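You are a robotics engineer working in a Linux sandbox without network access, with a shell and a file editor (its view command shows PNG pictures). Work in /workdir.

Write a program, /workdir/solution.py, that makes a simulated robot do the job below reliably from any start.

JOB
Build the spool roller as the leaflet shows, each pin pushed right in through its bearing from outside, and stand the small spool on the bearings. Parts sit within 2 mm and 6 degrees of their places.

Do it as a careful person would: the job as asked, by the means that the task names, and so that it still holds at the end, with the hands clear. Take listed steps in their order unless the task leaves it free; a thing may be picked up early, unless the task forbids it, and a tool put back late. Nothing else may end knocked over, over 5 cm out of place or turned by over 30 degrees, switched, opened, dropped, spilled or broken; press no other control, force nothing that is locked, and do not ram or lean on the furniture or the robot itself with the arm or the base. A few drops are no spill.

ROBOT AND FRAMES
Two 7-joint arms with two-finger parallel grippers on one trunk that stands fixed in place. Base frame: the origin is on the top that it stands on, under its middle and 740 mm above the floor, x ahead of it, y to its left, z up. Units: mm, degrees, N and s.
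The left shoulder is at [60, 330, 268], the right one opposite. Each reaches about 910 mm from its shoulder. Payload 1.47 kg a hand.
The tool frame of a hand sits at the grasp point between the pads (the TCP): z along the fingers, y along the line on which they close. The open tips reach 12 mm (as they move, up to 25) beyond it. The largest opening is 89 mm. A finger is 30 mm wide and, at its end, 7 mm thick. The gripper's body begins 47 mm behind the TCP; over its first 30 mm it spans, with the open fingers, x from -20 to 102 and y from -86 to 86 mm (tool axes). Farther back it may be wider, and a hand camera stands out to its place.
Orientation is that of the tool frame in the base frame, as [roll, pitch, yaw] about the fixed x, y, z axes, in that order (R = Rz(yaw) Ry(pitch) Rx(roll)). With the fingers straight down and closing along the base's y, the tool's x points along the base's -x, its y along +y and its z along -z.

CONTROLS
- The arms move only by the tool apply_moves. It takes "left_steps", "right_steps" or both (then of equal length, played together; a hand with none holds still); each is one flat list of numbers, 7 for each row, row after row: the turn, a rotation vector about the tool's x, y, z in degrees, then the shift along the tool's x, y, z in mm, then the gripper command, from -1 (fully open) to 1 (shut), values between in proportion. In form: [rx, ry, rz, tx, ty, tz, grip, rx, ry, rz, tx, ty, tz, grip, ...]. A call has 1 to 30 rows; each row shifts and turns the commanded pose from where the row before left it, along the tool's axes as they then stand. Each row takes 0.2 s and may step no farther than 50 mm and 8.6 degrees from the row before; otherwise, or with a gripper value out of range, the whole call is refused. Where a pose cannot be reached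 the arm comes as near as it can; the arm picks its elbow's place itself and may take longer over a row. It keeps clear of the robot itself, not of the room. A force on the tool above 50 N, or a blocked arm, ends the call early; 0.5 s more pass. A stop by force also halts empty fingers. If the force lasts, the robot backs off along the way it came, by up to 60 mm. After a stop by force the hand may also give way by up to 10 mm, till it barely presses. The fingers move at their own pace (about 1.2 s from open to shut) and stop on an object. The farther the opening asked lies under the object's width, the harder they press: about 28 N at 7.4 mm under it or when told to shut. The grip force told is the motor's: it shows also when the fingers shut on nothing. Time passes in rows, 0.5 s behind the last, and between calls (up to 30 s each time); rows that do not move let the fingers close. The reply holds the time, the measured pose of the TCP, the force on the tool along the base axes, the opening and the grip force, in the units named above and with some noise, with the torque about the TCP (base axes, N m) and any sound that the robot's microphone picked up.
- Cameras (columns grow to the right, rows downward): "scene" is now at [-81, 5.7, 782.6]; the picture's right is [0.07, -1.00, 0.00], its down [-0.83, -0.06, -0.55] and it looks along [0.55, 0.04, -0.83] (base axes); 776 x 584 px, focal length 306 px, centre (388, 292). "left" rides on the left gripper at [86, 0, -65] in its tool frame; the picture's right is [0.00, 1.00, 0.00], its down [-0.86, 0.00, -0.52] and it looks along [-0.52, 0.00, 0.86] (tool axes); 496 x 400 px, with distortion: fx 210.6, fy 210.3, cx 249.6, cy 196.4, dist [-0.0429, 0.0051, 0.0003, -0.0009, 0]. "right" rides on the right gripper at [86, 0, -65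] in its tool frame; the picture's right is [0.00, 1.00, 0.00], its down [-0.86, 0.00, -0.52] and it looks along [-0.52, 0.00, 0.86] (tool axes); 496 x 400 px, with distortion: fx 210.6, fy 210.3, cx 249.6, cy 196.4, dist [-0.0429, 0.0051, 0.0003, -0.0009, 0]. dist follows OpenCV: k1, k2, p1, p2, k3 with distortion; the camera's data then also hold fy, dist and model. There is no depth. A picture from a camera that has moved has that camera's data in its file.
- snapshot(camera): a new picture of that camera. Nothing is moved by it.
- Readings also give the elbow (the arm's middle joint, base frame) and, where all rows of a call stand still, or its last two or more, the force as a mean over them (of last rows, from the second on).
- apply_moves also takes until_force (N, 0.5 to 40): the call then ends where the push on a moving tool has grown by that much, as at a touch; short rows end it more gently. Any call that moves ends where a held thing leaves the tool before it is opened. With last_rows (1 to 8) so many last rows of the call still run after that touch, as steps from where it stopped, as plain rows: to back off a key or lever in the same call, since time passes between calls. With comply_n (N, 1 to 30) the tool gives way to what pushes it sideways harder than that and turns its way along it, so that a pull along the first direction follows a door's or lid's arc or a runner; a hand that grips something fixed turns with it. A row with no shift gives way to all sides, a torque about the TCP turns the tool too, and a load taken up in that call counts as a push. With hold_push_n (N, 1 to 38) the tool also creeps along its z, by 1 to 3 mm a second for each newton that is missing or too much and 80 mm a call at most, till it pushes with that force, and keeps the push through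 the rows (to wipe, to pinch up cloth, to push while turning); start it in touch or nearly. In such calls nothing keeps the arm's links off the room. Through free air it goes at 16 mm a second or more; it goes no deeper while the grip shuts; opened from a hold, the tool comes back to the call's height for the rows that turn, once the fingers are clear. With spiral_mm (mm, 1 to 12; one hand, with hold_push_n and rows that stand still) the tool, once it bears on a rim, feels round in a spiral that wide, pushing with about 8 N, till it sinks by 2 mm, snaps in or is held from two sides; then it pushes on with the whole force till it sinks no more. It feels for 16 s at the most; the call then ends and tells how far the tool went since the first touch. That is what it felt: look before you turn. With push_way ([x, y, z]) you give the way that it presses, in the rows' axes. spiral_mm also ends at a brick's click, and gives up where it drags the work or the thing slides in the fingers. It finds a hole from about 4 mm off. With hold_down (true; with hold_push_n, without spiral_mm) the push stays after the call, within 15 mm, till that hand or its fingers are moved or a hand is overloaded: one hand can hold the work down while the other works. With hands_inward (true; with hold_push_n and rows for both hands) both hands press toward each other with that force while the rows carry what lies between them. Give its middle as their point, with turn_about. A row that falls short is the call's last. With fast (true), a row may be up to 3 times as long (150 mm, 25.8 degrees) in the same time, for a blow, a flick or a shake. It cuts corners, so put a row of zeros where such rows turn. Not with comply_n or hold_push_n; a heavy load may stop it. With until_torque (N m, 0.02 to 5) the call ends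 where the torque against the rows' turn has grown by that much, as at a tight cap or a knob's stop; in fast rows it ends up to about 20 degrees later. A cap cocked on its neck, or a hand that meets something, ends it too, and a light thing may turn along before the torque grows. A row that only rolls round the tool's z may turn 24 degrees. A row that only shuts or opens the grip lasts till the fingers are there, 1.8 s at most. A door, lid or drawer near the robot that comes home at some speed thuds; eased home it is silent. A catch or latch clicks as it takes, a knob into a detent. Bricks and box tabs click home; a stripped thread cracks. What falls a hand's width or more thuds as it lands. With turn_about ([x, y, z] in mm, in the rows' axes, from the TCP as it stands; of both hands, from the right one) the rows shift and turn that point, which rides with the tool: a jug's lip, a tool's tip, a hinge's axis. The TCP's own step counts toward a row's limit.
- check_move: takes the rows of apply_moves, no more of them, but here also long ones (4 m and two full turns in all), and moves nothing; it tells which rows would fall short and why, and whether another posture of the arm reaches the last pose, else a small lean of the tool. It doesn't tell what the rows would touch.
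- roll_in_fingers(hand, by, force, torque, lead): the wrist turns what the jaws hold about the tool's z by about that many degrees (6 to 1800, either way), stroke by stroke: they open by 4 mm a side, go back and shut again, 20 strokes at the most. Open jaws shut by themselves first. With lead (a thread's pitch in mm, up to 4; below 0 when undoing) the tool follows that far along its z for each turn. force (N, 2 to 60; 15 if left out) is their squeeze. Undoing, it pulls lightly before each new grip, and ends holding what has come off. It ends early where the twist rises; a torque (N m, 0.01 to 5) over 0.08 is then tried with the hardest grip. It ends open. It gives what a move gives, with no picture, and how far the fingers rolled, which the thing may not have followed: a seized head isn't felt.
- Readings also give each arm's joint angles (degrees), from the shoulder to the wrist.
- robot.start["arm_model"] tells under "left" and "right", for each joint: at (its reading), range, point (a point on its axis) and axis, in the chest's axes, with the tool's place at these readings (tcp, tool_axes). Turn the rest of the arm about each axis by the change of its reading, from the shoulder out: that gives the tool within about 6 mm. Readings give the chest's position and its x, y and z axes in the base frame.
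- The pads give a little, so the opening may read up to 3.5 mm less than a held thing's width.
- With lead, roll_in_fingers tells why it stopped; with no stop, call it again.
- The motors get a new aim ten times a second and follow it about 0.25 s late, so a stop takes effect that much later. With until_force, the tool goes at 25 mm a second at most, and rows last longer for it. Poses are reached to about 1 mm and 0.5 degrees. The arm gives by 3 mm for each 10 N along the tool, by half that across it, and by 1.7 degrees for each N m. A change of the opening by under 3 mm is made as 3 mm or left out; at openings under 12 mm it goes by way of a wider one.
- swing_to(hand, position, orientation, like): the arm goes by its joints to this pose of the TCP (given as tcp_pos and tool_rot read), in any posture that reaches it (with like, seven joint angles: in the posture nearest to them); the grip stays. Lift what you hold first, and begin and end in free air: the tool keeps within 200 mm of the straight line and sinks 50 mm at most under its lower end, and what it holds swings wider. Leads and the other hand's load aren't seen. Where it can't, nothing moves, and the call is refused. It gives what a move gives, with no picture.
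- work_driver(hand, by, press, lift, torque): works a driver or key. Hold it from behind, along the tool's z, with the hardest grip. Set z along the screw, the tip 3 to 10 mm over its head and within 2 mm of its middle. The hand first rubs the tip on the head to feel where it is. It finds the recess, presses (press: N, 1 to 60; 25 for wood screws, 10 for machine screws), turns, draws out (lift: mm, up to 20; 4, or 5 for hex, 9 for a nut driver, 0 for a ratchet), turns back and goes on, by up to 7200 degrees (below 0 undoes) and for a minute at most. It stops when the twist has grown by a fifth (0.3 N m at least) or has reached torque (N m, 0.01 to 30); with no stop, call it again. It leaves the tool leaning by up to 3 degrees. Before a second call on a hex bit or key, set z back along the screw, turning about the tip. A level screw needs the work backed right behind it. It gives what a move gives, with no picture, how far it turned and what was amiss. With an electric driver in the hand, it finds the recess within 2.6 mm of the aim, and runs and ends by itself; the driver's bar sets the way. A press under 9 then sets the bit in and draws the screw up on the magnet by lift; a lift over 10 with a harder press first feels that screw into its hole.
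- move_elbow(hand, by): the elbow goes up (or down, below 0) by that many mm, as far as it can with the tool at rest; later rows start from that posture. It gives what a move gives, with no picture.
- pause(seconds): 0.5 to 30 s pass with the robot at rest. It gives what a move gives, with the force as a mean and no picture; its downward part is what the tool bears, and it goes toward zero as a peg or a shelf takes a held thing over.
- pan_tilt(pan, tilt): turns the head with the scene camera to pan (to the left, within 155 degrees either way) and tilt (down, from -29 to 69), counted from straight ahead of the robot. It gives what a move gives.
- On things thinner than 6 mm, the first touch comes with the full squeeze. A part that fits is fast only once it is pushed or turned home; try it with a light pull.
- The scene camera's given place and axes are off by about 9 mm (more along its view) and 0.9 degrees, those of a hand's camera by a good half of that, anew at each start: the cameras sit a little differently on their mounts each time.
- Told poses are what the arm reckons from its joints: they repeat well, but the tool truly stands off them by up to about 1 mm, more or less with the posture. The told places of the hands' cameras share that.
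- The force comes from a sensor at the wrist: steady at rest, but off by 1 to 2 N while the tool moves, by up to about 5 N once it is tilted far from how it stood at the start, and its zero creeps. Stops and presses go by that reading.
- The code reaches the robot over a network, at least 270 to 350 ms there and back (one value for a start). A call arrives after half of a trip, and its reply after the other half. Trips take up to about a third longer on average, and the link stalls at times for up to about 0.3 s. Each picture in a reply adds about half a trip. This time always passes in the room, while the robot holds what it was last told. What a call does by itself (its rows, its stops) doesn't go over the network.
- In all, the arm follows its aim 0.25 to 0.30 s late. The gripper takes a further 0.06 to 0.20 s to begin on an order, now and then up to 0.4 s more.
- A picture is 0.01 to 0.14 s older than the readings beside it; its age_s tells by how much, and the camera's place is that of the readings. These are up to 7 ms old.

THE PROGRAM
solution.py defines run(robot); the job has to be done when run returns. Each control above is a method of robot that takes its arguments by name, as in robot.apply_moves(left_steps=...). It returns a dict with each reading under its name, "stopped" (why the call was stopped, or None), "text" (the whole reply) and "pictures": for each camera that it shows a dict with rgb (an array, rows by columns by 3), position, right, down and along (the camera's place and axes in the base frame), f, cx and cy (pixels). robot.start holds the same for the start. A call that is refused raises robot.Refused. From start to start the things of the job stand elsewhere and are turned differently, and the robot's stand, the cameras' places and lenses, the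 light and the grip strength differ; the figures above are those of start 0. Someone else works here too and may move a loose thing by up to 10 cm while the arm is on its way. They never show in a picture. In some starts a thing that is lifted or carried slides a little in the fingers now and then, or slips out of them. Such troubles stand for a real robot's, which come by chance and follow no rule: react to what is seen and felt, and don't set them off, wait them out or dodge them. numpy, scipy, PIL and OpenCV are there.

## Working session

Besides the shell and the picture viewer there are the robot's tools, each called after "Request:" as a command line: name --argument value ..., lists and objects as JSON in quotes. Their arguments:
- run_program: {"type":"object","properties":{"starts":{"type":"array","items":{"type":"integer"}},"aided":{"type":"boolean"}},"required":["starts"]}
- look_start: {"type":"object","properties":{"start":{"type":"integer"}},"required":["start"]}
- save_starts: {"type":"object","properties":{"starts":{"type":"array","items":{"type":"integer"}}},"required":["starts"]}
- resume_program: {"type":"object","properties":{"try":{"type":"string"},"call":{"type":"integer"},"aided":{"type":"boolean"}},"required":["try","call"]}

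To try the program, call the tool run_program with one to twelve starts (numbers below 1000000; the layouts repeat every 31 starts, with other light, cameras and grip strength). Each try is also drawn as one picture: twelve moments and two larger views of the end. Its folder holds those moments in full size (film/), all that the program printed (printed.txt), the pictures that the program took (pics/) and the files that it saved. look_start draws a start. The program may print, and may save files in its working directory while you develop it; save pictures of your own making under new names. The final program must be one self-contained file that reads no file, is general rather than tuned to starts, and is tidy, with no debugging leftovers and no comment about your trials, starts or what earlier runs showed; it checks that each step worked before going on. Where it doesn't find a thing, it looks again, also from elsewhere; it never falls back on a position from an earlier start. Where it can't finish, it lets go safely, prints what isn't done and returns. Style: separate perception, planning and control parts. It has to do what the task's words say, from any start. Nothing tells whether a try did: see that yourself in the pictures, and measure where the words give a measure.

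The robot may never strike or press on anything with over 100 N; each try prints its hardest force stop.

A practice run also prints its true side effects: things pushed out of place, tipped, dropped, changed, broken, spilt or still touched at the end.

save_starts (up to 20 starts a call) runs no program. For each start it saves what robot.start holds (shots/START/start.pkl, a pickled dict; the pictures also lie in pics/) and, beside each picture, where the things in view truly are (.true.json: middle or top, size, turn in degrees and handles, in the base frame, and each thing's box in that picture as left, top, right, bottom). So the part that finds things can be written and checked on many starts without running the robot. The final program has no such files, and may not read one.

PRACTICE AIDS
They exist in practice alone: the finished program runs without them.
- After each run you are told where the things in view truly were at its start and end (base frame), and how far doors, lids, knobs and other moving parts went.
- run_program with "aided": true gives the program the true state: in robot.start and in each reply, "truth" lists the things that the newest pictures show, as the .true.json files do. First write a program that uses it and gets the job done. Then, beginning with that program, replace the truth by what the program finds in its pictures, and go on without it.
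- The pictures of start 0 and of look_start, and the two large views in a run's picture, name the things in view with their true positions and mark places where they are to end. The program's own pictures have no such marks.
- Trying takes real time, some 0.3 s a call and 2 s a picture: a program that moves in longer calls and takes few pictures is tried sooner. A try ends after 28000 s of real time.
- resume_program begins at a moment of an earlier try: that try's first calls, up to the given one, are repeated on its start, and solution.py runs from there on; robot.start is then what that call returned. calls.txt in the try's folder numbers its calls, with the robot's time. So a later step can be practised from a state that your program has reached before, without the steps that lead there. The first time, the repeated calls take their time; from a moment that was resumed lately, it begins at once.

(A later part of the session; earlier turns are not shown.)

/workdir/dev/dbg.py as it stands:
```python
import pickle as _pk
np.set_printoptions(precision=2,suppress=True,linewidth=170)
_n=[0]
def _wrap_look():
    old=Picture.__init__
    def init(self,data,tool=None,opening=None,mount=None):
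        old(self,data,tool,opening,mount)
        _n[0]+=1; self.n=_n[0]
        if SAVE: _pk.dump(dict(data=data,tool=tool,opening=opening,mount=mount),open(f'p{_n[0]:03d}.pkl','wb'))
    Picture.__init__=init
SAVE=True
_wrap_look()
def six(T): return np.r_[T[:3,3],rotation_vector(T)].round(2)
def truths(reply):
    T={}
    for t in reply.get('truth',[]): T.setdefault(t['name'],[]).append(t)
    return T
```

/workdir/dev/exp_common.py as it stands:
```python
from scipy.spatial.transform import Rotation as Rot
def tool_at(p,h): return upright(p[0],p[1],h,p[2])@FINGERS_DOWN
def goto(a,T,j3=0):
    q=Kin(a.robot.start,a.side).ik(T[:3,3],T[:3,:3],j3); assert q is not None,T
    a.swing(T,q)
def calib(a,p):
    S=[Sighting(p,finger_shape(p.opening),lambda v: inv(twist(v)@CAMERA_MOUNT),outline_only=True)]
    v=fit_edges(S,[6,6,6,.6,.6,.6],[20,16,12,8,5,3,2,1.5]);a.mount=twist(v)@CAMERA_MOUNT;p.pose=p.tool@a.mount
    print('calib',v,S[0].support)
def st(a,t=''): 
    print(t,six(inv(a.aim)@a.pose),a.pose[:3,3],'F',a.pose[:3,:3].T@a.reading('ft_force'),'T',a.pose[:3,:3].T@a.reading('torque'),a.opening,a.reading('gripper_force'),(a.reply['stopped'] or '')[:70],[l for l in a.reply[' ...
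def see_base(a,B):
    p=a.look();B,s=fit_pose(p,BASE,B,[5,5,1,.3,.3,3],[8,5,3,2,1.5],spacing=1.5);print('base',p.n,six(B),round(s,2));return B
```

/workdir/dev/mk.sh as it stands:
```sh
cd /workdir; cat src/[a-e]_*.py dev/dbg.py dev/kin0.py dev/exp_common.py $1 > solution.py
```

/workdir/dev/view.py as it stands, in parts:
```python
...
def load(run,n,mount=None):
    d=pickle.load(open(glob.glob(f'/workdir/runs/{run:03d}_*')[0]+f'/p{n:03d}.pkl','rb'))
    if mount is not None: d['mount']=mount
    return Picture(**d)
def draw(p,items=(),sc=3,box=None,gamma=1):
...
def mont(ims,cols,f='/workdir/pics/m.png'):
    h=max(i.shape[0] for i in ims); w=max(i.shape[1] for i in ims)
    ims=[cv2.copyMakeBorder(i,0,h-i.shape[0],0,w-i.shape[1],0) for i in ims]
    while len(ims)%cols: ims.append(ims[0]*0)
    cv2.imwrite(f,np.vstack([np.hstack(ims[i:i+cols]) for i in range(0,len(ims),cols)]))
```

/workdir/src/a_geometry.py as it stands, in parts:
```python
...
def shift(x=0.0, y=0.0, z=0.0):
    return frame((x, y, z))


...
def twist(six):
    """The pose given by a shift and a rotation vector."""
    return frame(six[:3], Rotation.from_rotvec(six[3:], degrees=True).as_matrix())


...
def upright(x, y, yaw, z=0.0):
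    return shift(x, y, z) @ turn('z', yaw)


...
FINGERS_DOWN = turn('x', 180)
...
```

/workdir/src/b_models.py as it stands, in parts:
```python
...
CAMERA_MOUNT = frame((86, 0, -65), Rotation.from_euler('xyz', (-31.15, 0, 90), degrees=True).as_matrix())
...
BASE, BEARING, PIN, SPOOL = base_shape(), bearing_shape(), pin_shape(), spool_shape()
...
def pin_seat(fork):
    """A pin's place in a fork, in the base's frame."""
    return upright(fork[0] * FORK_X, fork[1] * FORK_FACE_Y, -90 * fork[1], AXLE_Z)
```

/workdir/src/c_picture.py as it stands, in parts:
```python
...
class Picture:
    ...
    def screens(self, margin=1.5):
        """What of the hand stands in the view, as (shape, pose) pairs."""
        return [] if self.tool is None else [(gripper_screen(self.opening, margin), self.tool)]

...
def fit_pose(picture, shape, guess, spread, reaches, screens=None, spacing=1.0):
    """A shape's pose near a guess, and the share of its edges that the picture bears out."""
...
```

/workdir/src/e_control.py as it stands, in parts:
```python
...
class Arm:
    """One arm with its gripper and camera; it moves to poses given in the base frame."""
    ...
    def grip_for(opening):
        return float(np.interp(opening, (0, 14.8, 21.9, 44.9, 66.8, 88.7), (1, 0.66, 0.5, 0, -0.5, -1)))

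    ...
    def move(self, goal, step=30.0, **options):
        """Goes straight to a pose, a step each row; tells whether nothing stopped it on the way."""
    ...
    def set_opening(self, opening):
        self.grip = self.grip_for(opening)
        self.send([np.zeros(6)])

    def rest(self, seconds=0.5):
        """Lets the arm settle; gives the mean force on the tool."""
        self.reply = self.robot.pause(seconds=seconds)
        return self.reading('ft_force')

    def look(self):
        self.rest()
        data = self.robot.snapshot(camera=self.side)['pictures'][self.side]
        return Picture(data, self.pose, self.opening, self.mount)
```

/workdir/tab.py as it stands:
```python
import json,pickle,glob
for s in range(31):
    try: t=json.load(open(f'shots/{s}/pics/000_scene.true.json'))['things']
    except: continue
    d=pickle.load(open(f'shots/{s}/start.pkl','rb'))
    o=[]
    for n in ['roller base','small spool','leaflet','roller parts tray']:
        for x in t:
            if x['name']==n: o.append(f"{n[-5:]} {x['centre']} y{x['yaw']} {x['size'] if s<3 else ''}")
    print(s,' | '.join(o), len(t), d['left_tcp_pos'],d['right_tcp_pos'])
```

View /workdir/start0/pics/000_scene.png

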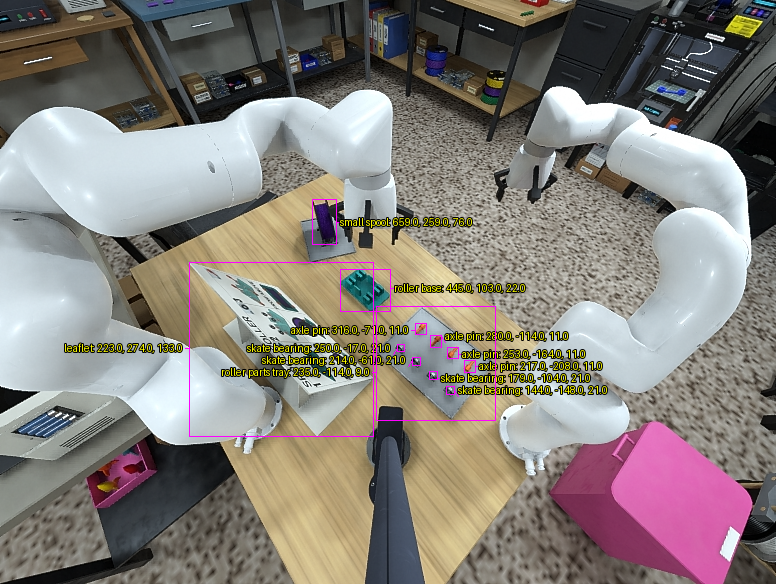

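```bash
cd /workdir && python3 tab.py; cat shots/21/pics/000_scene.true.json | head -c 4000; ls runs/010_start21 runs/010_start21/*; cat runs/010_start21/printed.txt; nproc; free -g
```

```text
0  base [445.0, 103.0, 22.0] y48.0 [150.0, 86.0, 44.0] | spool [659.0, 259.0, 76.0] y21.0 [140.0, 140.0, 46.0] | aflet [223.0, 274.0, 133.0] y51.0 [420.0, 193.0, 265.0] |  tray [235.0, -114.0, 9.0] y51.0 [260.0, 200.0, 19.0] 12 [386.0, 67.9, 310.7] [665.2, -330.4, 216.2]
1  base [468.0, 77.0, 22.0] y19.0 [150.0, 86.0, 44.0] | spool [632.0, 303.0, 76.0] y53.0 [140.0, 140.0, 46.0] | aflet [234.0, 261.0, 133.0] y43.0 [420.0, 193.0, 265.0] |  tray [233.0, -141.0, 9.0] y45.0 [260.0, 200.0, 19.0] 12 [386.8, 62.9, 330.3] [665.4, -330.1, 216.2]
2  base [499.0, 46.0, 22.0] y98.0 [150.0, 86.0, 44.0] | spool [452.0, 358.0, 76.0] y89.0 [140.0, 140.0, 46.0] | aflet [203.0, 36.0, 133.0] y95.0 [420.0, 193.0, 265.0] |  tray [458.0, -227.0, 9.0] y100.0 [260.0, 200.0, 19.0] 13 [462.0, 22.2, 283.8] [397.0, -357.5, 275.0]
3  base [446.0, 80.0, 22.0] y87.0  | spool [483.0, 303.0, 76.0] y120.0  | aflet [217.0, 31.0, 133.0] y91.0  |  tray [451.0, -213.0, 9.0] y88.0  13 [454.8, 86.2, 266.7] [426.9, -272.1, 348.7]
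4  base [494.0, 28.0, 22.0] y119.0  | spool [500.0, 346.0, 76.0] y64.0  | aflet [189.0, 26.0, 133.0] y83.0  |  tray [447.0, -217.0, 9.0] y93.0  12 [462.0, 25.3, 319.7] [349.1, -304.1, 340.5]
5  base [472.0, -70.0, 22.0] y87.0  | spool [474.0, 215.0, 76.0] y54.0  | aflet [181.0, -31.0, 133.0] y90.0  |  tray [449.0, -322.0, 9.0] y90.0  13 [460.1, -53.7, 222.3] [465.5, -454.6, 244.9]
6  base [443.0, 53.0, 22.0] y61.0  | spool [638.0, 256.0, 76.0] y59.0  | aflet [233.0, 262.0, 133.0] y46.0  |  tray [242.0, -111.0, 9.0] y46.0  13 [496.6, 108.6, 278.4] [548.8, -330.1, 278.3]
7  base [466.0, 51.0, 22.0] y88.0  | spool [491.0, 305.0, 76.0] y100.0  | aflet [209.0, 50.0, 133.0] y89.0  |  tray [448.0, -221.0, 9.0] y88.0  13 [462.4, 25.0, 310.7] [361.0, -290.3, 326.0]
8  base [472.0, 69.0, 22.0] y111.0  | spool [503.0, 298.0, 76.0] y61.0  | aflet [196.0, 25.0, 133.0] y91.0  |  tray [448.0, -198.0, 9.0] y85.0  13 [457.8, 70.2, 256.9] [375.6, -270.0, 313.3]
9  base [411.0, 70.0, 22.0] y68.0  | spool [661.0, 231.0, 76.0] y35.0  | aflet [274.0, 238.0, 133.0] y78.0  |  tray [241.0, -139.0, 9.0] y38.0  13 [462.7, 19.3, 292.4] [665.2, -330.2, 216.5]
10  base [454.0, 76.0, 22.0] y75.0  | spool [607.0, 245.0, 76.0] y31.0  | aflet [254.0, 271.0, 133.0] y48.0  |  tray [249.0, -103.0, 9.0] y50.0  13 [375.8, 107.9, 314.3] [549.9, -330.6, 216.6]
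11 spool [617.0, 252.0, 76.0] y67.0  | aflet [507.0, -38.0, 76.0] y136.0  |  tray [233.0, -141.0, 9.0] y45.0  12 [533.8, 17.2, 287.1] [349.2, -303.5, 340.8]
12  base [434.0, 93.0, 22.0] y81.0  | spool [640.0, 264.0, 76.0] y28.0  | aflet [236.0, 255.0, 133.0] y51.0  |  tray [238.0, -117.0, 9.0] y43.0  13 [458.4, 61.2, 221.5] [665.3, -330.1, 222.3]
13  base [518.0, -43.0, 22.0] y69.0  | spool [451.0, 266.0, 76.0] y119.0  | aflet [202.0, -45.0, 133.0] y94.0  |  tray [471.0, -315.0, 9.0] y77.0  13 [460.5, -44.4, 222.2] [258.2, -294.7, 267.6]
14  base [475.0, 36.0, 22.0] y49.0  | spool [631.0, 261.0, 76.0] y70.0  | aflet [219.0, 239.0, 133.0] y54.0  |  tray [237.0, -122.0, 9.0] y44.0  13 [386.6, 65.2, 306.2] [665.0, -330.6, 216.0]
15  base [479.0, 38.0, 22.0] y82.0  | spool [447.0, 357.0, 76.0] y86.0  | aflet [191.0, 28.0, 133.0] y90.0  |  tray [443.0, -212.0, 9.0] y94.0  13 [387.4, 57.2, 308.4] [416.9, -340.2, 257.7]
16  base [505.0, -25.0, 22.0] y59.0  | spool [459.0, 216.0, 76.0] y71.0  | aflet [180.0, -14.0, 133.0] y97.0  |  tray [437.0, -322.0, 9.0] y89.0  13 [509.5, -17.2, 244.8] [339.9, -314.0, 317.5]
17  base [506.0, -23.0, 22.0] y93.0  | spool [492.0, 235.0, 76.0] y103.0  | aflet [204.0, -13.0, 133.0] y90.0  |  tray [460.0, -296.0, 9.0] y98.0  13 [390.1, 36.3, 336.7] [411.9, -435.8, 252.1]
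18  base [490.0, 68.0, 22.0] y78.0  | spool [487.0, 324.0, 76.0] y65.0  | aflet [183.0, 38.0, 133.0] y96.0  |  tray [452.0, -204.0, 9.0] y86.0  13 [387.1, 61.2, 329.5] [665.0, -330.1, 216.2]
19  base [482.0, 66.0, 22.0] y110.0  | spool [485.0, 339.0, 76.0] y73.0  | aflet [181.0, 43.0, 133.0] y88.0  |  tray [446.0, -213.0, 9.0] y85.0  13 [526.8, 33.2, 300.0] [390.3, -247.3, 277.7]
20  base [512.0, -11.0, 22.0] y76.0  | spool [459.0, 255.0, 76.0] y97.0  | aflet [209.0, -46.0, 133.0] y98.0  |  tray [460.0, -307.0, 9.0] y85.0  13 [389.9, -35.7, 329.7] [385.5, -388.6, 343.9]
21  base [513.0, -58.0, 22.0] y69.0  | spool [462.0, 244.0, 76.0] y111.0  | aflet [194.0, -47.0, 133.0] y96.0  |  tray [446.0, -317.0, 9.0] y92.0  13 [462.8, 12.2, 280.7] [414.8, -488.7, 291.6]
22  base [445.0, -80.0, 22.0] y97.0  | spool [481.0, 258.0, 76.0] y68.0  | aflet [179.0, -23.0, 133.0] y92.0  |  tray [449.0, -323.0, 9.0] y90.0  13 [516.6, 11.5, 253.0] [231.4, -315.9, 333.8]
23  base [514.0, -28.0, 22.0] y56.0  | spool [480.0, 244.0, 76.0] y108.0  | aflet [196.0, -31.0, 133.0] y81.0  |  tray [451.0, -323.0, 9.0] y95.0  13 [390.0, -34.6, 275.2] [419.8, -407.4, 280.1]
24  base [470.0, -21.0, 22.0] y73.0  | spool [447.0, 247.0, 76.0] y96.0  | aflet [202.0, -24.0, 133.0] y98.0  |  tray [455.0, -306.0, 9.0] y91.0  13 [389.9, 33.2, 280.3] [400.9, -403.2, 307.0]
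25  base [517.0, 155.0, 22.0] y97.0  | spool [478.0, 419.0, 76.0] y114.0  | aflet [229.0, 141.0, 133.0] y92.0  |  tray [456.0, -117.0, 9.0] y86.0  13 [425.3, 182.8, 249.2] [394.0, -242.8, 293.0]
26  base [515.0, 77.0, 22.0] y101.0  | spool [457.0, 369.0, 76.0] y64.0  | aflet [209.0, 75.0, 133.0] y88.0  |  tray [463.0, -219.0, 9.0] y94.0  13 [380.3, 94.8, 346.6] [484.4, -432.6, 321.2]
27  base [473.0, 55.0, 22.0] y105.0  | spool [486.0, 354.0, 76.0] y92.0  | aflet [221.0, 39.0, 133.0] y83.0  |  tray [465.0, -208.0, 9.0] y90.0  13 [379.2, 98.4, 290.1] [387.4, -253.6, 311.4]
28  base [499.0, 85.0, 22.0] y99.0  | spool [479.0, 386.0, 76.0] y85.0  | aflet [246.0, 64.0, 133.0] y89.0  |  tray [465.0, -185.0, 9.0] y90.0  12 [385.2, 70.1, 333.1] [432.5, -266.8, 286.5]
29  base [410.0, 66.0, 22.0] y31.0  | spool [617.0, 227.0, 76.0] y18.0  | aflet [237.0, 235.0, 133.0] y59.0  |  tray [252.0, -126.0, 9.0] y38.0  13 [389.6, 40.9, 336.9] [665.3, -329.9, 216.3]
30  base [488.0, -36.0, 22.0] y102.0  | spool [458.0, 224.0, 76.0] y55.0  | aflet [201.0, -14.0, 133.0] y91.0  |  tray [463.0, -303.0, 9.0] y95.0  13 [462.9, -1.3, 266.2] [497.8, -434.1, 309.8]
{"time_s": 0.0, "things": [{"name": "roller base", "centre": [513.0, -58.0, 22.0], "size": [150.0, 86.0, 44.0], "yaw": 69.0, "tilt": 0, "foot_top_z": [0.0, 44.0], "box": [368, 266, 427, 304]}, {"name": "skate bearing", "centre": [399.0, -402.0, 21.0], "size": [22.0, 22.0, 7.0], "yaw": 92.0, "tilt": 90, "foot_top_z": [10.0, 32.0], "box": [528, 312, 537, 318]}, {"name": "axle pin", "centre": [494.0, -399.0, 11.0], "size": [15.0, 15.0, 38.0], "yaw": 92.0, "tilt": 90, "foot_top_z": [4.0, 19.0], "box": [518, 282, 526, 295]}, {"name": "skate bearing", "centre": [397.0, -346.0, 21.0], "size": [22.0, 22.0, 7.0], "yaw": 92.0, "tilt": 90, "foot_top_z":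 [10.0, 32.0], "box": [507, 313, 516, 319]}, {"name": "axle pin", "centre": [492.0, -343.0, 11.0], "size": [15.0, 15.0, 38.0], "yaw": 92.0, "tilt": 90, "foot_top_z": [4.0, 19.0], "box": [498, 283, 506, 296]}, {"name": "skate bearing", "centre": [395.0, -290.0, 21.0], "size": [22.0, 22.0, 7.0], "yaw": 92.0, "tilt": 90, "foot_top_z": [10.0, 32.0], "box": [485, 314, 495, 320]}, {"name": "axle pin", "centre": [480.0, -287.0, 11.0], "size": [15.0, 15.0, 38.0], "yaw": 92.0, "tilt": 90, "foot_top_z": [4.0, 19.0], "box": [478, 286, 485, 299]}, {"name": "skate bearing", "centre": [393.0, -234.0, 21.0], "size": [22.0, 22.0, 7.0], "yaw": 92.0, "tilt": 90, "foot_top_z": [10.0, 32.0], "box": [464, 315, 473, 321]}, {"name": "axle pin", "centre": [478.0, -231.0, 11.0], "size": [15.0, 15.0, 38.0], "yaw": 92.0, "tilt": 90, "foot_top_z": [4.0, 19.0], "box": [458, 287, 464, 300]}, {"name": "small spool", "centre": [462.0, 244.0, 76.0], "size": [140.0, 140.0, 46.0], "yaw": 111.0, "tilt": 90, "foot_top_z": [6.0, 146.0], "box": [249, 259, 310, 310]}, {"name": "leaflet", "centre": [194.0, -47.0, 133.0], "size": [420.0, 193.0, 265.0], "yaw": 96.0, "tilt": 0, "foot_top_z": [0.0, 265.0], "box": [274, 349, 536, 457]}, {"name": "roller parts tray", "centre": [446.0, -317.0, 9.0], "size": [260.0, 200.0, 19.0], "yaw": 92.0, "tilt": 0, "foot_top_z": [0.0, 19.0], "box": [441, 273, 554, 340]}, {"name": "small spool tray", "centre": [462.0, 244.0, 8.0], "size": [200.0, 160.0, 15.0], "yaw": 111.0, "tilt": 0, "foot_top_z": [0.0, 15.0], "box": [243, 269, 330, 339]}]}runs/010_start21/calls.txt
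runs/010_start21/film.png
runs/010_start21/p001.pkl
runs/010_start21/p002.pkl
runs/010_start21/p003.pkl
runs/010_start21/p004.pkl
runs/010_start21/p005.pkl
runs/010_start21/p006.pkl
runs/010_start21/p007.pkl
runs/010_start21/p008.pkl
runs/010_start21/printed.txt
runs/010_start21/solution.py

runs/010_start21:
calls.txt
film
film.png
p001.pkl
p002.pkl
p003.pkl
p004.pkl
p005.pkl
p006.pkl
p007.pkl
p008.pkl
pics
printed.txt
solution.py

runs/010_start21/film:
00_136s.png
01_144s.png
02_153s.png
03_162s.png
04_172s.png
05_181s.png
06_202s.png
07_214s.png
08_226s.png
09_238s.png
10_250s.png
11_253s.png

runs/010_start21/pics:
117_right.json
117_right.png
124_right.json
124_right.png
132_right.json
132_right.png
163_right.json
163_right.png
168_right.json
168_right.png
175_right.json
175_right.png
183_right.json
183_right.png
213_right.json
213_right.png
218_right.json
218_right.png
pin 1 [ 488.21 -398.98   11.08    0.      0.      2.12] 0.8785714285714286
down [ 0.18 -0.1  -0.12  0.1  -0.1   0.12] [ 471.4 -399.5   30.6] F [ 0.2   0.11 -0.2 ] T [0.   0.   0.01] 29.6 0.1  []
grip [ 0.27  0.   -0.32  0.1  -0.1   0.12] [ 471.5 -399.6   30.8] F [ 0.3  -0.09 -0.3 ] T [-0.03 -0.    0.02] 14.8 27.9  []
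base 2 [512.95 -57.57   0.21   0.09   0.15  69.24] 0.7106598984771574
held [ 0.4   0.02  0.12  0.   -0.97  0.2 ] 0.7813765182186235
-25 [-0.07  0.58  0.96 -0.03  0.25  0.14] [428.5 -68.9  44.9] F [-0.04 -0.09 -0.1 ] T [-0.01  0.    0.01] 14.8 27.7  []
-22 [ 0.1   0.77  0.75 -0.03  0.25  0.14] [431.4 -70.2  45.1] F [-0.13 -0.06 -0.3 ] T [-0.    0.04  0.02] 14.8 27.8  []
-19 [ 0.41  0.48  0.64 -0.03  0.25  0.14] [434.6 -71.1  45.2] F [ 0.32 -0.55 -0.3 ] T [-0.01  0.   -0.01] 14.8 28.0  []
-16 [-0.25  0.44  0.84 -0.03  0.25  0.14] [436.8 -71.9  45. ] F [ 0.12 -0.26 -0.3 ] T [ 0.04  0.03 -0.01] 14.8 27.5  []
-13 [-0.11  0.54  0.63 -0.03  0.25  0.14] [439.7 -73.1  45.2] F [ 0.02 -0.22 -0.4 ] T [ 0.02  0.02 -0.02] 14.8 28.0  []
-10 [ 0.    0.85  0.82 -0.03  0.25  0.14] [442.5 -74.5  45. ] F [-1.34  0.41 -0.3 ] T [-0.01 -0.01 -0.01] 14.8 27.8  []
-8 [-0.18  0.28  0.62 -0.03  0.25  0.14] [444.4 -74.6  45.2] F [-0.56  0.21 -0.4 ] T [0.01 0.06 0.  ] 14.8 28.1  []
-6 [-0.12  0.35  0.61 -0.03  0.25  0.14] [446.3 -75.4  45.2] F [-1.26  0.05 -0.1 ] T [ 0.02  0.02 -0.01] 14.8 27.9  []
-4 [ 0.07  0.48  0.6  -0.03  0.25  0.14] [448.3 -76.3  45.2] F [-0.49 -0.45 -0.2 ] T [0. 0. 0.] 14.8 27.7  []
-2 [ 0.07  0.69  0.4  -0.03  0.25  0.14] [450.1 -77.2  45.4] F [-1.41  0.22 -0.7 ] T [ 0.03 -0.01  0.  ] 14.8 27.6  []
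0 [-0.18  0.24  0.39 -0.03  0.25  0.14] [451.9 -77.4  45.4] F [-1.19  1.1  -0.6 ] T [-0.01  0.01  0.02] 14.8 28.0  []
2 [-0.36  0.51  0.49 -0.03  0.25  0.04] [453.5 -78.3  45.3] F [-0.73  0.06 -0.  ] T [ 0.07  0.02 -0.03] 14.8 27.9  []
4 [-0.05  0.7   0.48 -0.03  0.25  0.04] [455.6 -79.3  45.3] F [-1.27  0.59  0.2 ] T [ 0.02  0.02 -0.03] 14.8 27.5  []
base 3 [512.55 -57.84  -0.9    0.18   0.29  68.45] 0.27
base 4 [512.45 -57.94  -1.46   0.3    0.37  67.78] 0.33
pin 5 [ 482.01 -231.16   11.23   -0.     -0.   -177.37] 0.9180327868852459
down [-0.36 -0.8   0.23  0.1   0.2  -0.17] [ 498.6 -229.6   30.4] F [-0.42  0.38  0.4 ] T [0.07 0.07 0.02] 29.6 0.1  []
grip [ 0.04 -0.78  0.03  0.1   0.3  -0.17] [ 499.  -229.6   30.6] F [-0.01  0.2  -0.  ] T [0.03 0.01 0.01] 14.8 27.6  []
base 6 [520.23 -55.32  -1.44   0.38   0.28  73.84] 0.8372093023255814
held [ 1.08  0.09  1.54  0.   -4.43 -0.02] 0.7058823529411765
-25 [ 1.97  0.97 -2.84  0.19 -0.06 -0.06] [ 583.1 -116.2   46.2] F [ 1.38  2.38 -4.52] T [ 0.04 -0.16 -0.07] 14.8 28.2  []
-22 [ 3.62  0.63 -3.13  0.29  0.04  0.04] [ 581.9 -115.5   46.5] F [ 3.13  1.56 -4.53] T [-0.02 -0.1  -0.05] 14.8 28.1  []
-19 [ 3.48 -0.12 -3.    0.29  0.14  0.04] [ 579.1 -113.9   46.4] F [ 3.06  1.27 -4.22] T [-0.02 -0.07 -0.04] 14.8 28.1  []
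-16 [ 2.84 -0.11 -3.08  0.29  0.04  0.04] [ 575.6 -112.9   46.5] F [ 3.09  1.05 -4.73] T [ 0.05 -0.1  -0.02] 14.8 28.1  []
-13 [ 2.86  0.02 -3.45  0.29  0.04  0.04] [ 572.7 -112.2   46.9] F [ 3.71  1.39 -4.93] T [ 0.06 -0.12  0.  ] 14.8 27.5  []
-10 [ 3.43 -0.1  -3.33  0.29  0.04  0.04] [ 570.4 -111.4   46.8] F [ 3.61  1.42 -4.73] T [ 0.01 -0.06 -0.02] 14.8 27.6  []
-8 [ 3.21 -0.19 -3.62  0.29  0.14  0.04] [ 568.3 -110.7   47.1] F [ 3.88  0.51 -4.72] T [ 0.03 -0.08  0.  ] 14.8 28.2  []
-6 [ 3.57 -0.45 -4.1   0.29  0.04  0.04] [ 566.8 -110.    47.6] F [ 3.38  1.37 -6.03] T [ 0.02 -0.09 -0.02] 14.8 27.6  []
-4 [ 3.64 -0.3  -4.09  0.39  0.14  0.04] [ 564.9 -109.6   47.6] F [ 4.05  0.75 -6.13] T [ 0.04 -0.07  0.  ] 14.8 27.9  []
-2 [ 4.1   0.14 -4.28  0.39  0.14  0.04] [ 563.3 -109.6   47.8] F [ 5.    0.79 -6.13] T [ 0.05 -0.11 -0.01] 14.8 27.7  []
0 [ 4.31 -0.28 -4.36  0.29  0.14  0.04] [ 561.7 -108.7   47.9] F [ 4.92  1.24 -6.33] T [-0.01 -0.09 -0.01] 14.8 28.0  []
2 [ 3.93 -0.21 -4.65  0.39  0.24  0.04] [ 559.4 -108.1   48.2] F [ 4.74  1.28 -6.13] T [ 0.   -0.09 -0.02] 14.8 27.9  []
4 [ 5.2  -0.21 -5.14  0.49  0.34  0.04] [ 558.7 -107.9   48.7] F [ 5.32  0.37 -6.81] T [ 0.01 -0.03  0.01] 14.8 28.3  []
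base 7 [517.18 -55.01  -2.36   0.39   0.39  73.77] 0.47
base 8 [514.98 -55.8    0.33   0.17   0.47  69.23] 0.78
2
               total        used        free      shared  buff/cache   available
Mem:               3           0           3           0           0           3
Swap:              0           0           0
```

View /workdir/runs/010_start21/film.png

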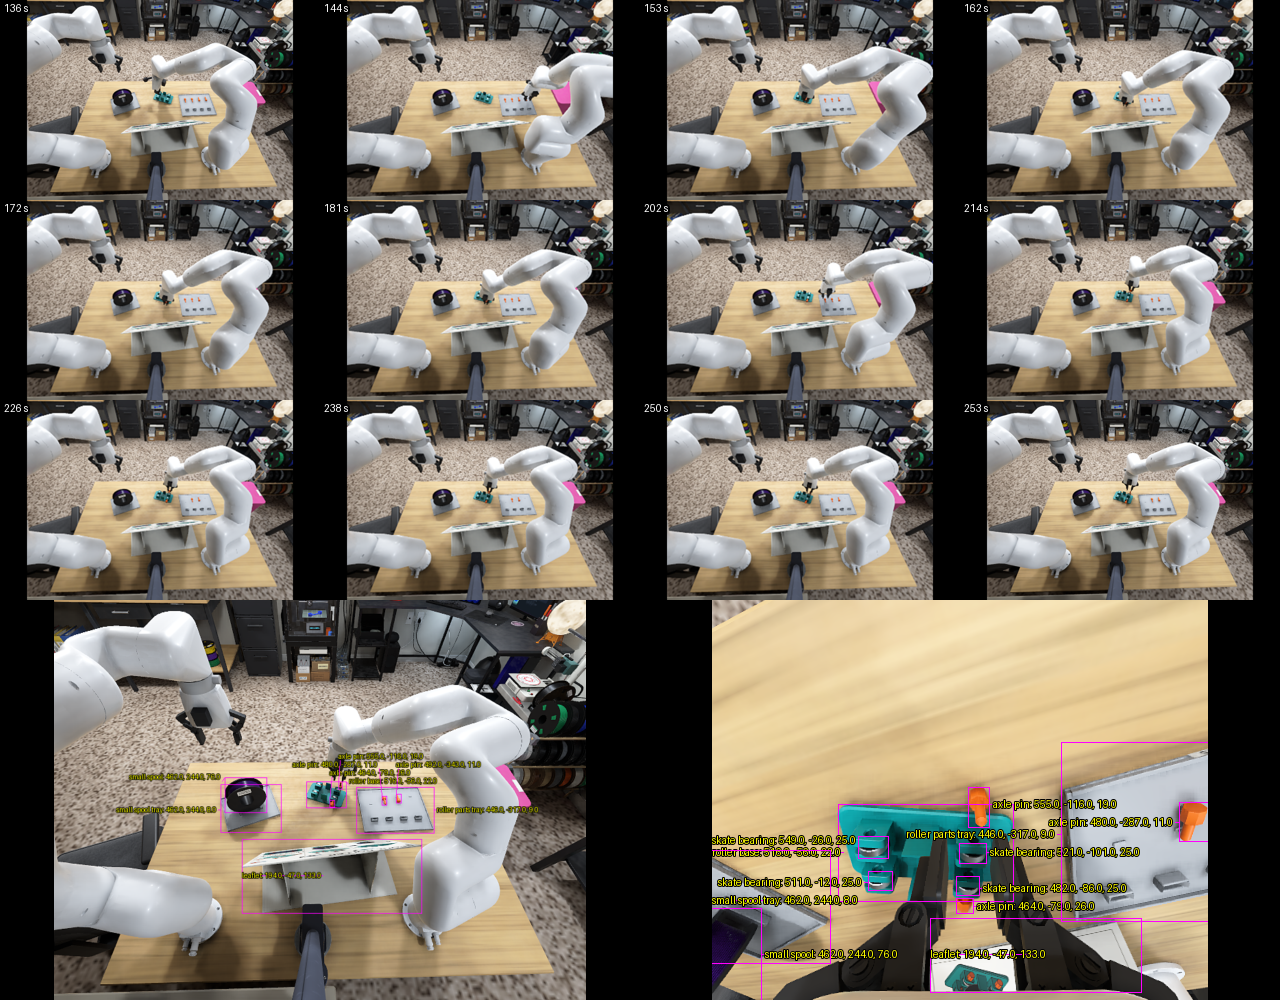

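```bash
cd /workdir && cat > /tmp/v.py <<'E'
exec(open('/workdir/dev/view.py').read())
ims=[draw(load(10,n),sc=2,box=(0,0,496,400),gamma=.8) for n in (2,3,4,8)]
mont(ims,2)
E
python3 /tmp/v.py; cat runs/010_start21/calls.txt | tail -100 | head -70
```

```text
85 125.4 s snapshot
86 127.8 s apply_moves
87 129.2 s pause
88 130.2 s apply_moves
89 131.6 s pause
90 131.9 s snapshot
91 133.4 s apply_moves
92 134.7 s apply_moves
93 135.9 s pause
94 136.3 s snapshot
95 138.0 s apply_moves
96 139.1 s apply_moves
97 141.1 s swing_to
98 142.4 s apply_moves
99 143.8 s pause
100 144.1 s snapshot
101 146.1 s apply_moves
102 147.5 s apply_moves
103 149.5 s apply_moves
104 152.8 s swing_to
105 155.0 s apply_moves
106 156.4 s pause
107 156.7 s snapshot
108 158.2 s apply_moves
109 159.5 s pause
110 160.6 s apply_moves
111 161.9 s pause
112 162.9 s apply_moves
113 164.2 s pause
114 165.4 s apply_moves
115 166.8 s pause
116 168.0 s apply_moves
117 169.3 s pause
118 170.4 s apply_moves
119 171.8 s pause
120 172.8 s apply_moves
121 174.2 s pause
122 175.2 s apply_moves
123 176.5 s pause
124 177.5 s apply_moves
125 178.9 s pause
126 179.9 s apply_moves
127 181.2 s pause
128 182.3 s apply_moves
129 183.6 s pause
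130 184.7 s apply_moves
131 186.0 s pause
132 187.1 s apply_moves
133 188.4 s pause
134 189.8 s pause
135 190.1 s snapshot
136 191.6 s apply_moves
137 193.0 s apply_moves
138 194.4 s pause
139 194.7 s snapshot
140 196.1 s apply_moves
141 197.1 s apply_moves
142 199.8 s swing_to
143 201.0 s apply_moves
144 202.3 s pause
145 202.6 s snapshot
146 204.6 s apply_moves
147 206.5 s apply_moves
148 208.6 s apply_moves
149 210.2 s swing_to
150 212.3 s apply_moves
151 213.7 s pause
152 214.0 s snapshot
153 216.1 s apply_moves
154 217.3 s pause
```

View /workdir/pics/m.png

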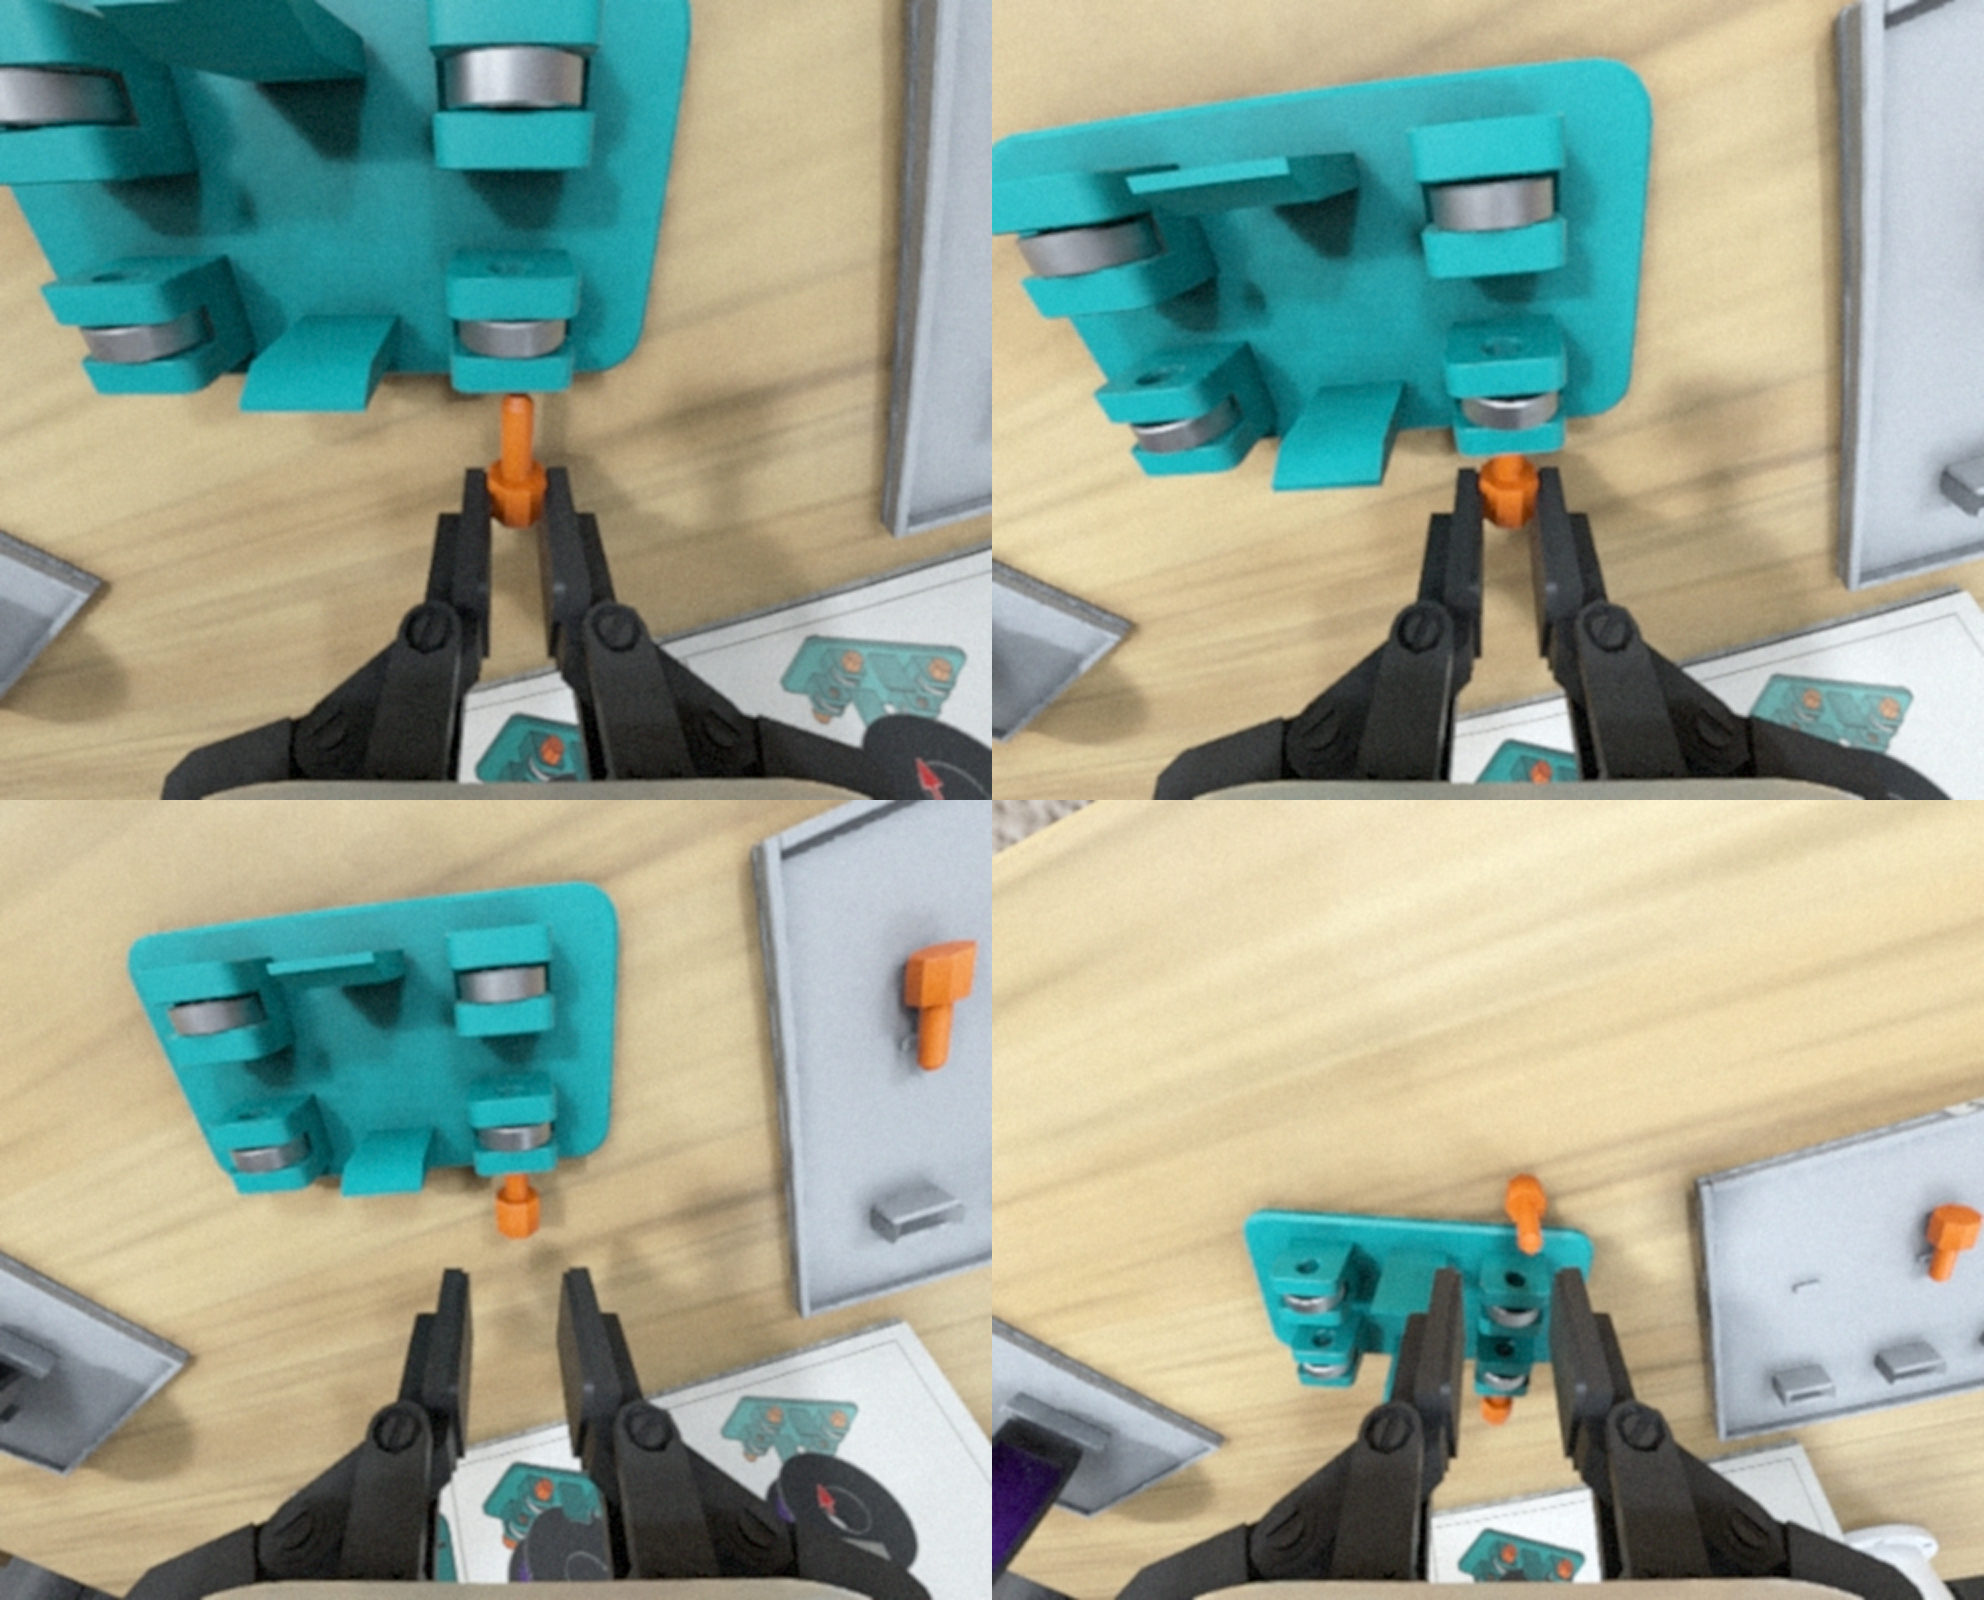

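```bash
cd /workdir && cat > dev/e4.py <<'E'
def run(robot):
    R=Arm(robot,'right');R.mount=twist(np.array([6.39,-4.65,-0.15,0.21,-0.12,0.43]))@CAMERA_MOUNT
    B=upright(520.2,-55.3,73.8)
    p=R.look()
    B,s=fit_pose(p,BASE,B,[5,5,1,.3,.3,3],[12,8,5,3,2,1.5],spacing=1.5);print('base',six(B),s)
    fork=(-1,1)
    P,s=fit_pose(p,PIN,B@pin_seat(fork)@shift(-12),[3,.5,.5,0,2,1],[6,4,3,2,1.5],screens=p.screens()+[(BASE,B)],spacing=.7);print('pin',six(inv(B@pin_seat(fork))@P),s)
    out=-(inv(B@pin_seat(fork))@P)[0,3]
    outer=33+out+14; inner=9
    R.set_opening(outer-inner+5)
    def at(y,z): return B@shift(fork[0]*40,fork[1]*y,z)@FINGERS_DOWN
    goto(R,at((outer+inner)/2,90));B=see_base(R,B)
    R.move(at((outer+inner)/2,19+24),step=6,until_force=4);st(R,'down')
    R.look()
    for w in (51,48,45,42,39,36,33,0):
        R.grip=R.grip_for(w)
        R.move(at(inner+max(w,38)/2,19+24));R.rest();st(R,w);print(R.reply['text'][-200:] if w==0 else '')
    R.look()
    R.set_opening(44);R.move(shift(z=40)@R.aim);B=see_base(R,B)
    p=R.look()
    P,s=fit_pose(p,PIN,B@pin_seat(fork),[3,.5,.5,0,2,1],[6,4,3,2,1.5],screens=p.screens()+[(BASE,B)],spacing=.7);print('pin',six(inv(B@pin_seat(fork))@P),s)
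E
sh dev/mk.sh dev/e4.py
```

```text
(no output)
```

Request:
resume_program --try "010_start21" --call 138 --aided true

```text
start 21: the program ran to its end; ended at 253 s after 33 calls; force stops 0; side effects: none; picture: runs/011_start21/film.png
truly, at the start (base frame, mm): roller base middle [513.0, -58.0, 22.0], turned 69.0 degrees; skate bearing middle [399.0, -402.0, 21.0], turned 92.0 degrees; axle pin middle [494.0, -399.0, 11.0], turned 92.0 degrees; skate bearing middle [397.0, -346.0, 21.0], turned 92.0 degrees; axle pin middle [492.0, -343.0, 11.0], turned 92.0 degrees; skate bearing middle [395.0, -290.0, 21.0], turned 92.0 degrees; axle pin middle [480.0, -287.0, 11.0], turned 92.0 degrees; skate bearing middle [393.0, -234.0, 21.0], turned 92.0 degrees; axle pin middle [478.0, -231.0, 11.0], turned 92.0 degrees; small spool middle [462.0, 244.0, 76.0], turned 111.0 degrees; leaflet middle [194.0, -47.0, 133.0], turned 96.0 degrees; roller parts tray middle [446.0, -317.0, 9.0], turned 92.0 degrees; small spool tray middle [462.0, 244.0, 8.0], turned 111.0 degrees
truly, at the end (base frame, mm): roller base middle [527.0, -61.0, 22.0], turned 74.0 degrees; skate bearing middle [536.0, -105.0, 25.0], turned 74.0 degrees; axle pin middle [481.0, -88.0, 27.0], turned 73.0 degrees; skate bearing middle [496.0, -93.0, 25.0], turned 73.0 degrees; axle pin middle [492.0, -343.0, 11.0], turned 92.0 degrees; skate bearing middle [558.0, -28.0, 25.0], turned 74.0 degrees; axle pin middle [480.0, -287.0, 11.0], turned 92.0 degrees; skate bearing middle [518.0, -16.0, 25.0], turned 74.0 degrees; axle pin middle [478.0, -231.0, 11.0], turned 92.0 degrees; small spool middle [462.0, 244.0, 76.0], turned 111.0 degrees; roller parts tray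 middle [446.0, -317.0, 9.0], turned 92.0 degrees; leaflet middle [194.0, -47.0, 133.0], turned 96.0 degrees; small spool tray middle [462.0, 244.0, 8.0], turned 111.0 degrees
base [518.5  -58.53   0.33  -0.18   0.14  73.84] 0.4433713784021071
pin [-11.48   0.54  -0.09   0.    -1.13  -0.46] 0.4829059829059829
base 2 [518.64 -59.17   0.31  -0.1   -0.08  73.67] 0.47
down [-0.22 -0.08 -0.   -0.2  -0.14 -0.08] [474.8 -88.   56.5] F [-0.2  -0.67 -0.5 ] T [-0.07  0.05  0.  ] 54.4 0.0 stopped in row 8 (right hand): the force on the tool changed by as muc []
51 [ 0.51  7.69 -9.95 -1.48  0.59  0.28] [481.7 -89.5  53.2] F [ -3.12   5.86 -14.28] T [-0.42 -0.14  0.09] 54.1 6.8  []

48 [  0.67   6.04 -10.75  -1.38   0.49   0.48] [481.6 -89.3  54. ] F [ -4.43   1.54 -18.01] T [-0.39 -0.08  0.1 ] 52.4 10.0  []

45 [  0.76   4.83 -12.35  -1.08   0.19   0.27] [481.9 -89.3  55.6] F [ -5.81  -0.73 -20.74] T [-0.32 -0.12  0.13] 48.5 10.5  []

42 [  0.83   3.21 -12.85  -1.18   0.29   0.28] [481.8 -89.2  56.1] F [ -7.27  -3.62 -24.03] T [-0.27 -0.2   0.21] 47.3 12.6  []

39 [  1.25   1.38 -13.65  -1.08  -0.01   0.27] [481.6 -88.7  56.9] F [ -8.8   -8.27 -27.88] T [-0.31 -0.21  0.25] 44.9 16.1  []

36 [  1.3    0.34 -14.15  -1.38   0.09   0.17] [481.1 -88.5  57.4] F [-10.46 -10.42 -29.2 ] T [-0.42 -0.24 -0.06] 42.3 19.3  []

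33 [  1.33   0.44 -14.15  -1.28   0.29   0.18] [481.2 -88.5  57.4] F [ -8.43 -10.65 -28.21] T [-0.53 -0.31  0.11] 42.3 27.6  []

0 [  1.35   0.85 -14.35  -1.18   0.29   0.28] [481.6 -88.6  57.6] F [ -8.14 -10.35 -28.19] T [-0.55 -0.22  0.07] 42.3 26.6  []
8, -2.1, 35.5, -41.8]
right_elbow: [181.0, -262.9, 531.1]
chest position: [-0.1, -0.2, 268.0]
chest axes: [[1.0, 0.0, 0.0005], [0.0, 1.0, -0.0001], [-0.0005, 0.0001, 1.0]]
head pan, tilt: [-1.0, 53.2]
base 5 [520.17 -58.56   0.44  -0.27  -0.09  73.87] 0.48
pin [-0.86 -0.47  0.66  0.    1.69  1.36] 0.8506787330316742
```

```bash
cd /workdir && cat > /tmp/v.py <<'E'
exec(open('/workdir/dev/view.py').read())
ims=[]
for s in (1,3,5,9,11,13,16,22,25,26,28,29):
    st=pickle.load(open(f'shots/{s}/start.pkl','rb'))
    im=st['pictures']['scene']['rgb'][130:560,110:670,::-1].copy()
    cv2.putText(im,str(s),(5,25),0,.9,(0,0,255),2)
    ims.append(im)
mont(ims,3)
print(st.keys(), st['pictures']['scene'].keys())
E
python3 /tmp/v.py
```

```text
dict_keys(['stopped', 'text', 'time_s', 'left_tcp_pos', 'left_tool_rot', 'left_ft_force', 'left_torque', 'left_opening', 'left_gripper_force', 'left_joint angles', 'left_elbow', 'right_tcp_pos', 'right_tool_rot', 'right_ft_force', 'right_torque', 'right_opening', 'right_gripper_force', 'right_joint angles', 'right_elbow', 'chest position', 'chest axes', 'head pan, tilt', 'pictures', 'arm_model']) dict_keys(['position', 'right', 'down', 'along', 'f', 'cx', 'cy', 'age_s', 'rgb'])
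```

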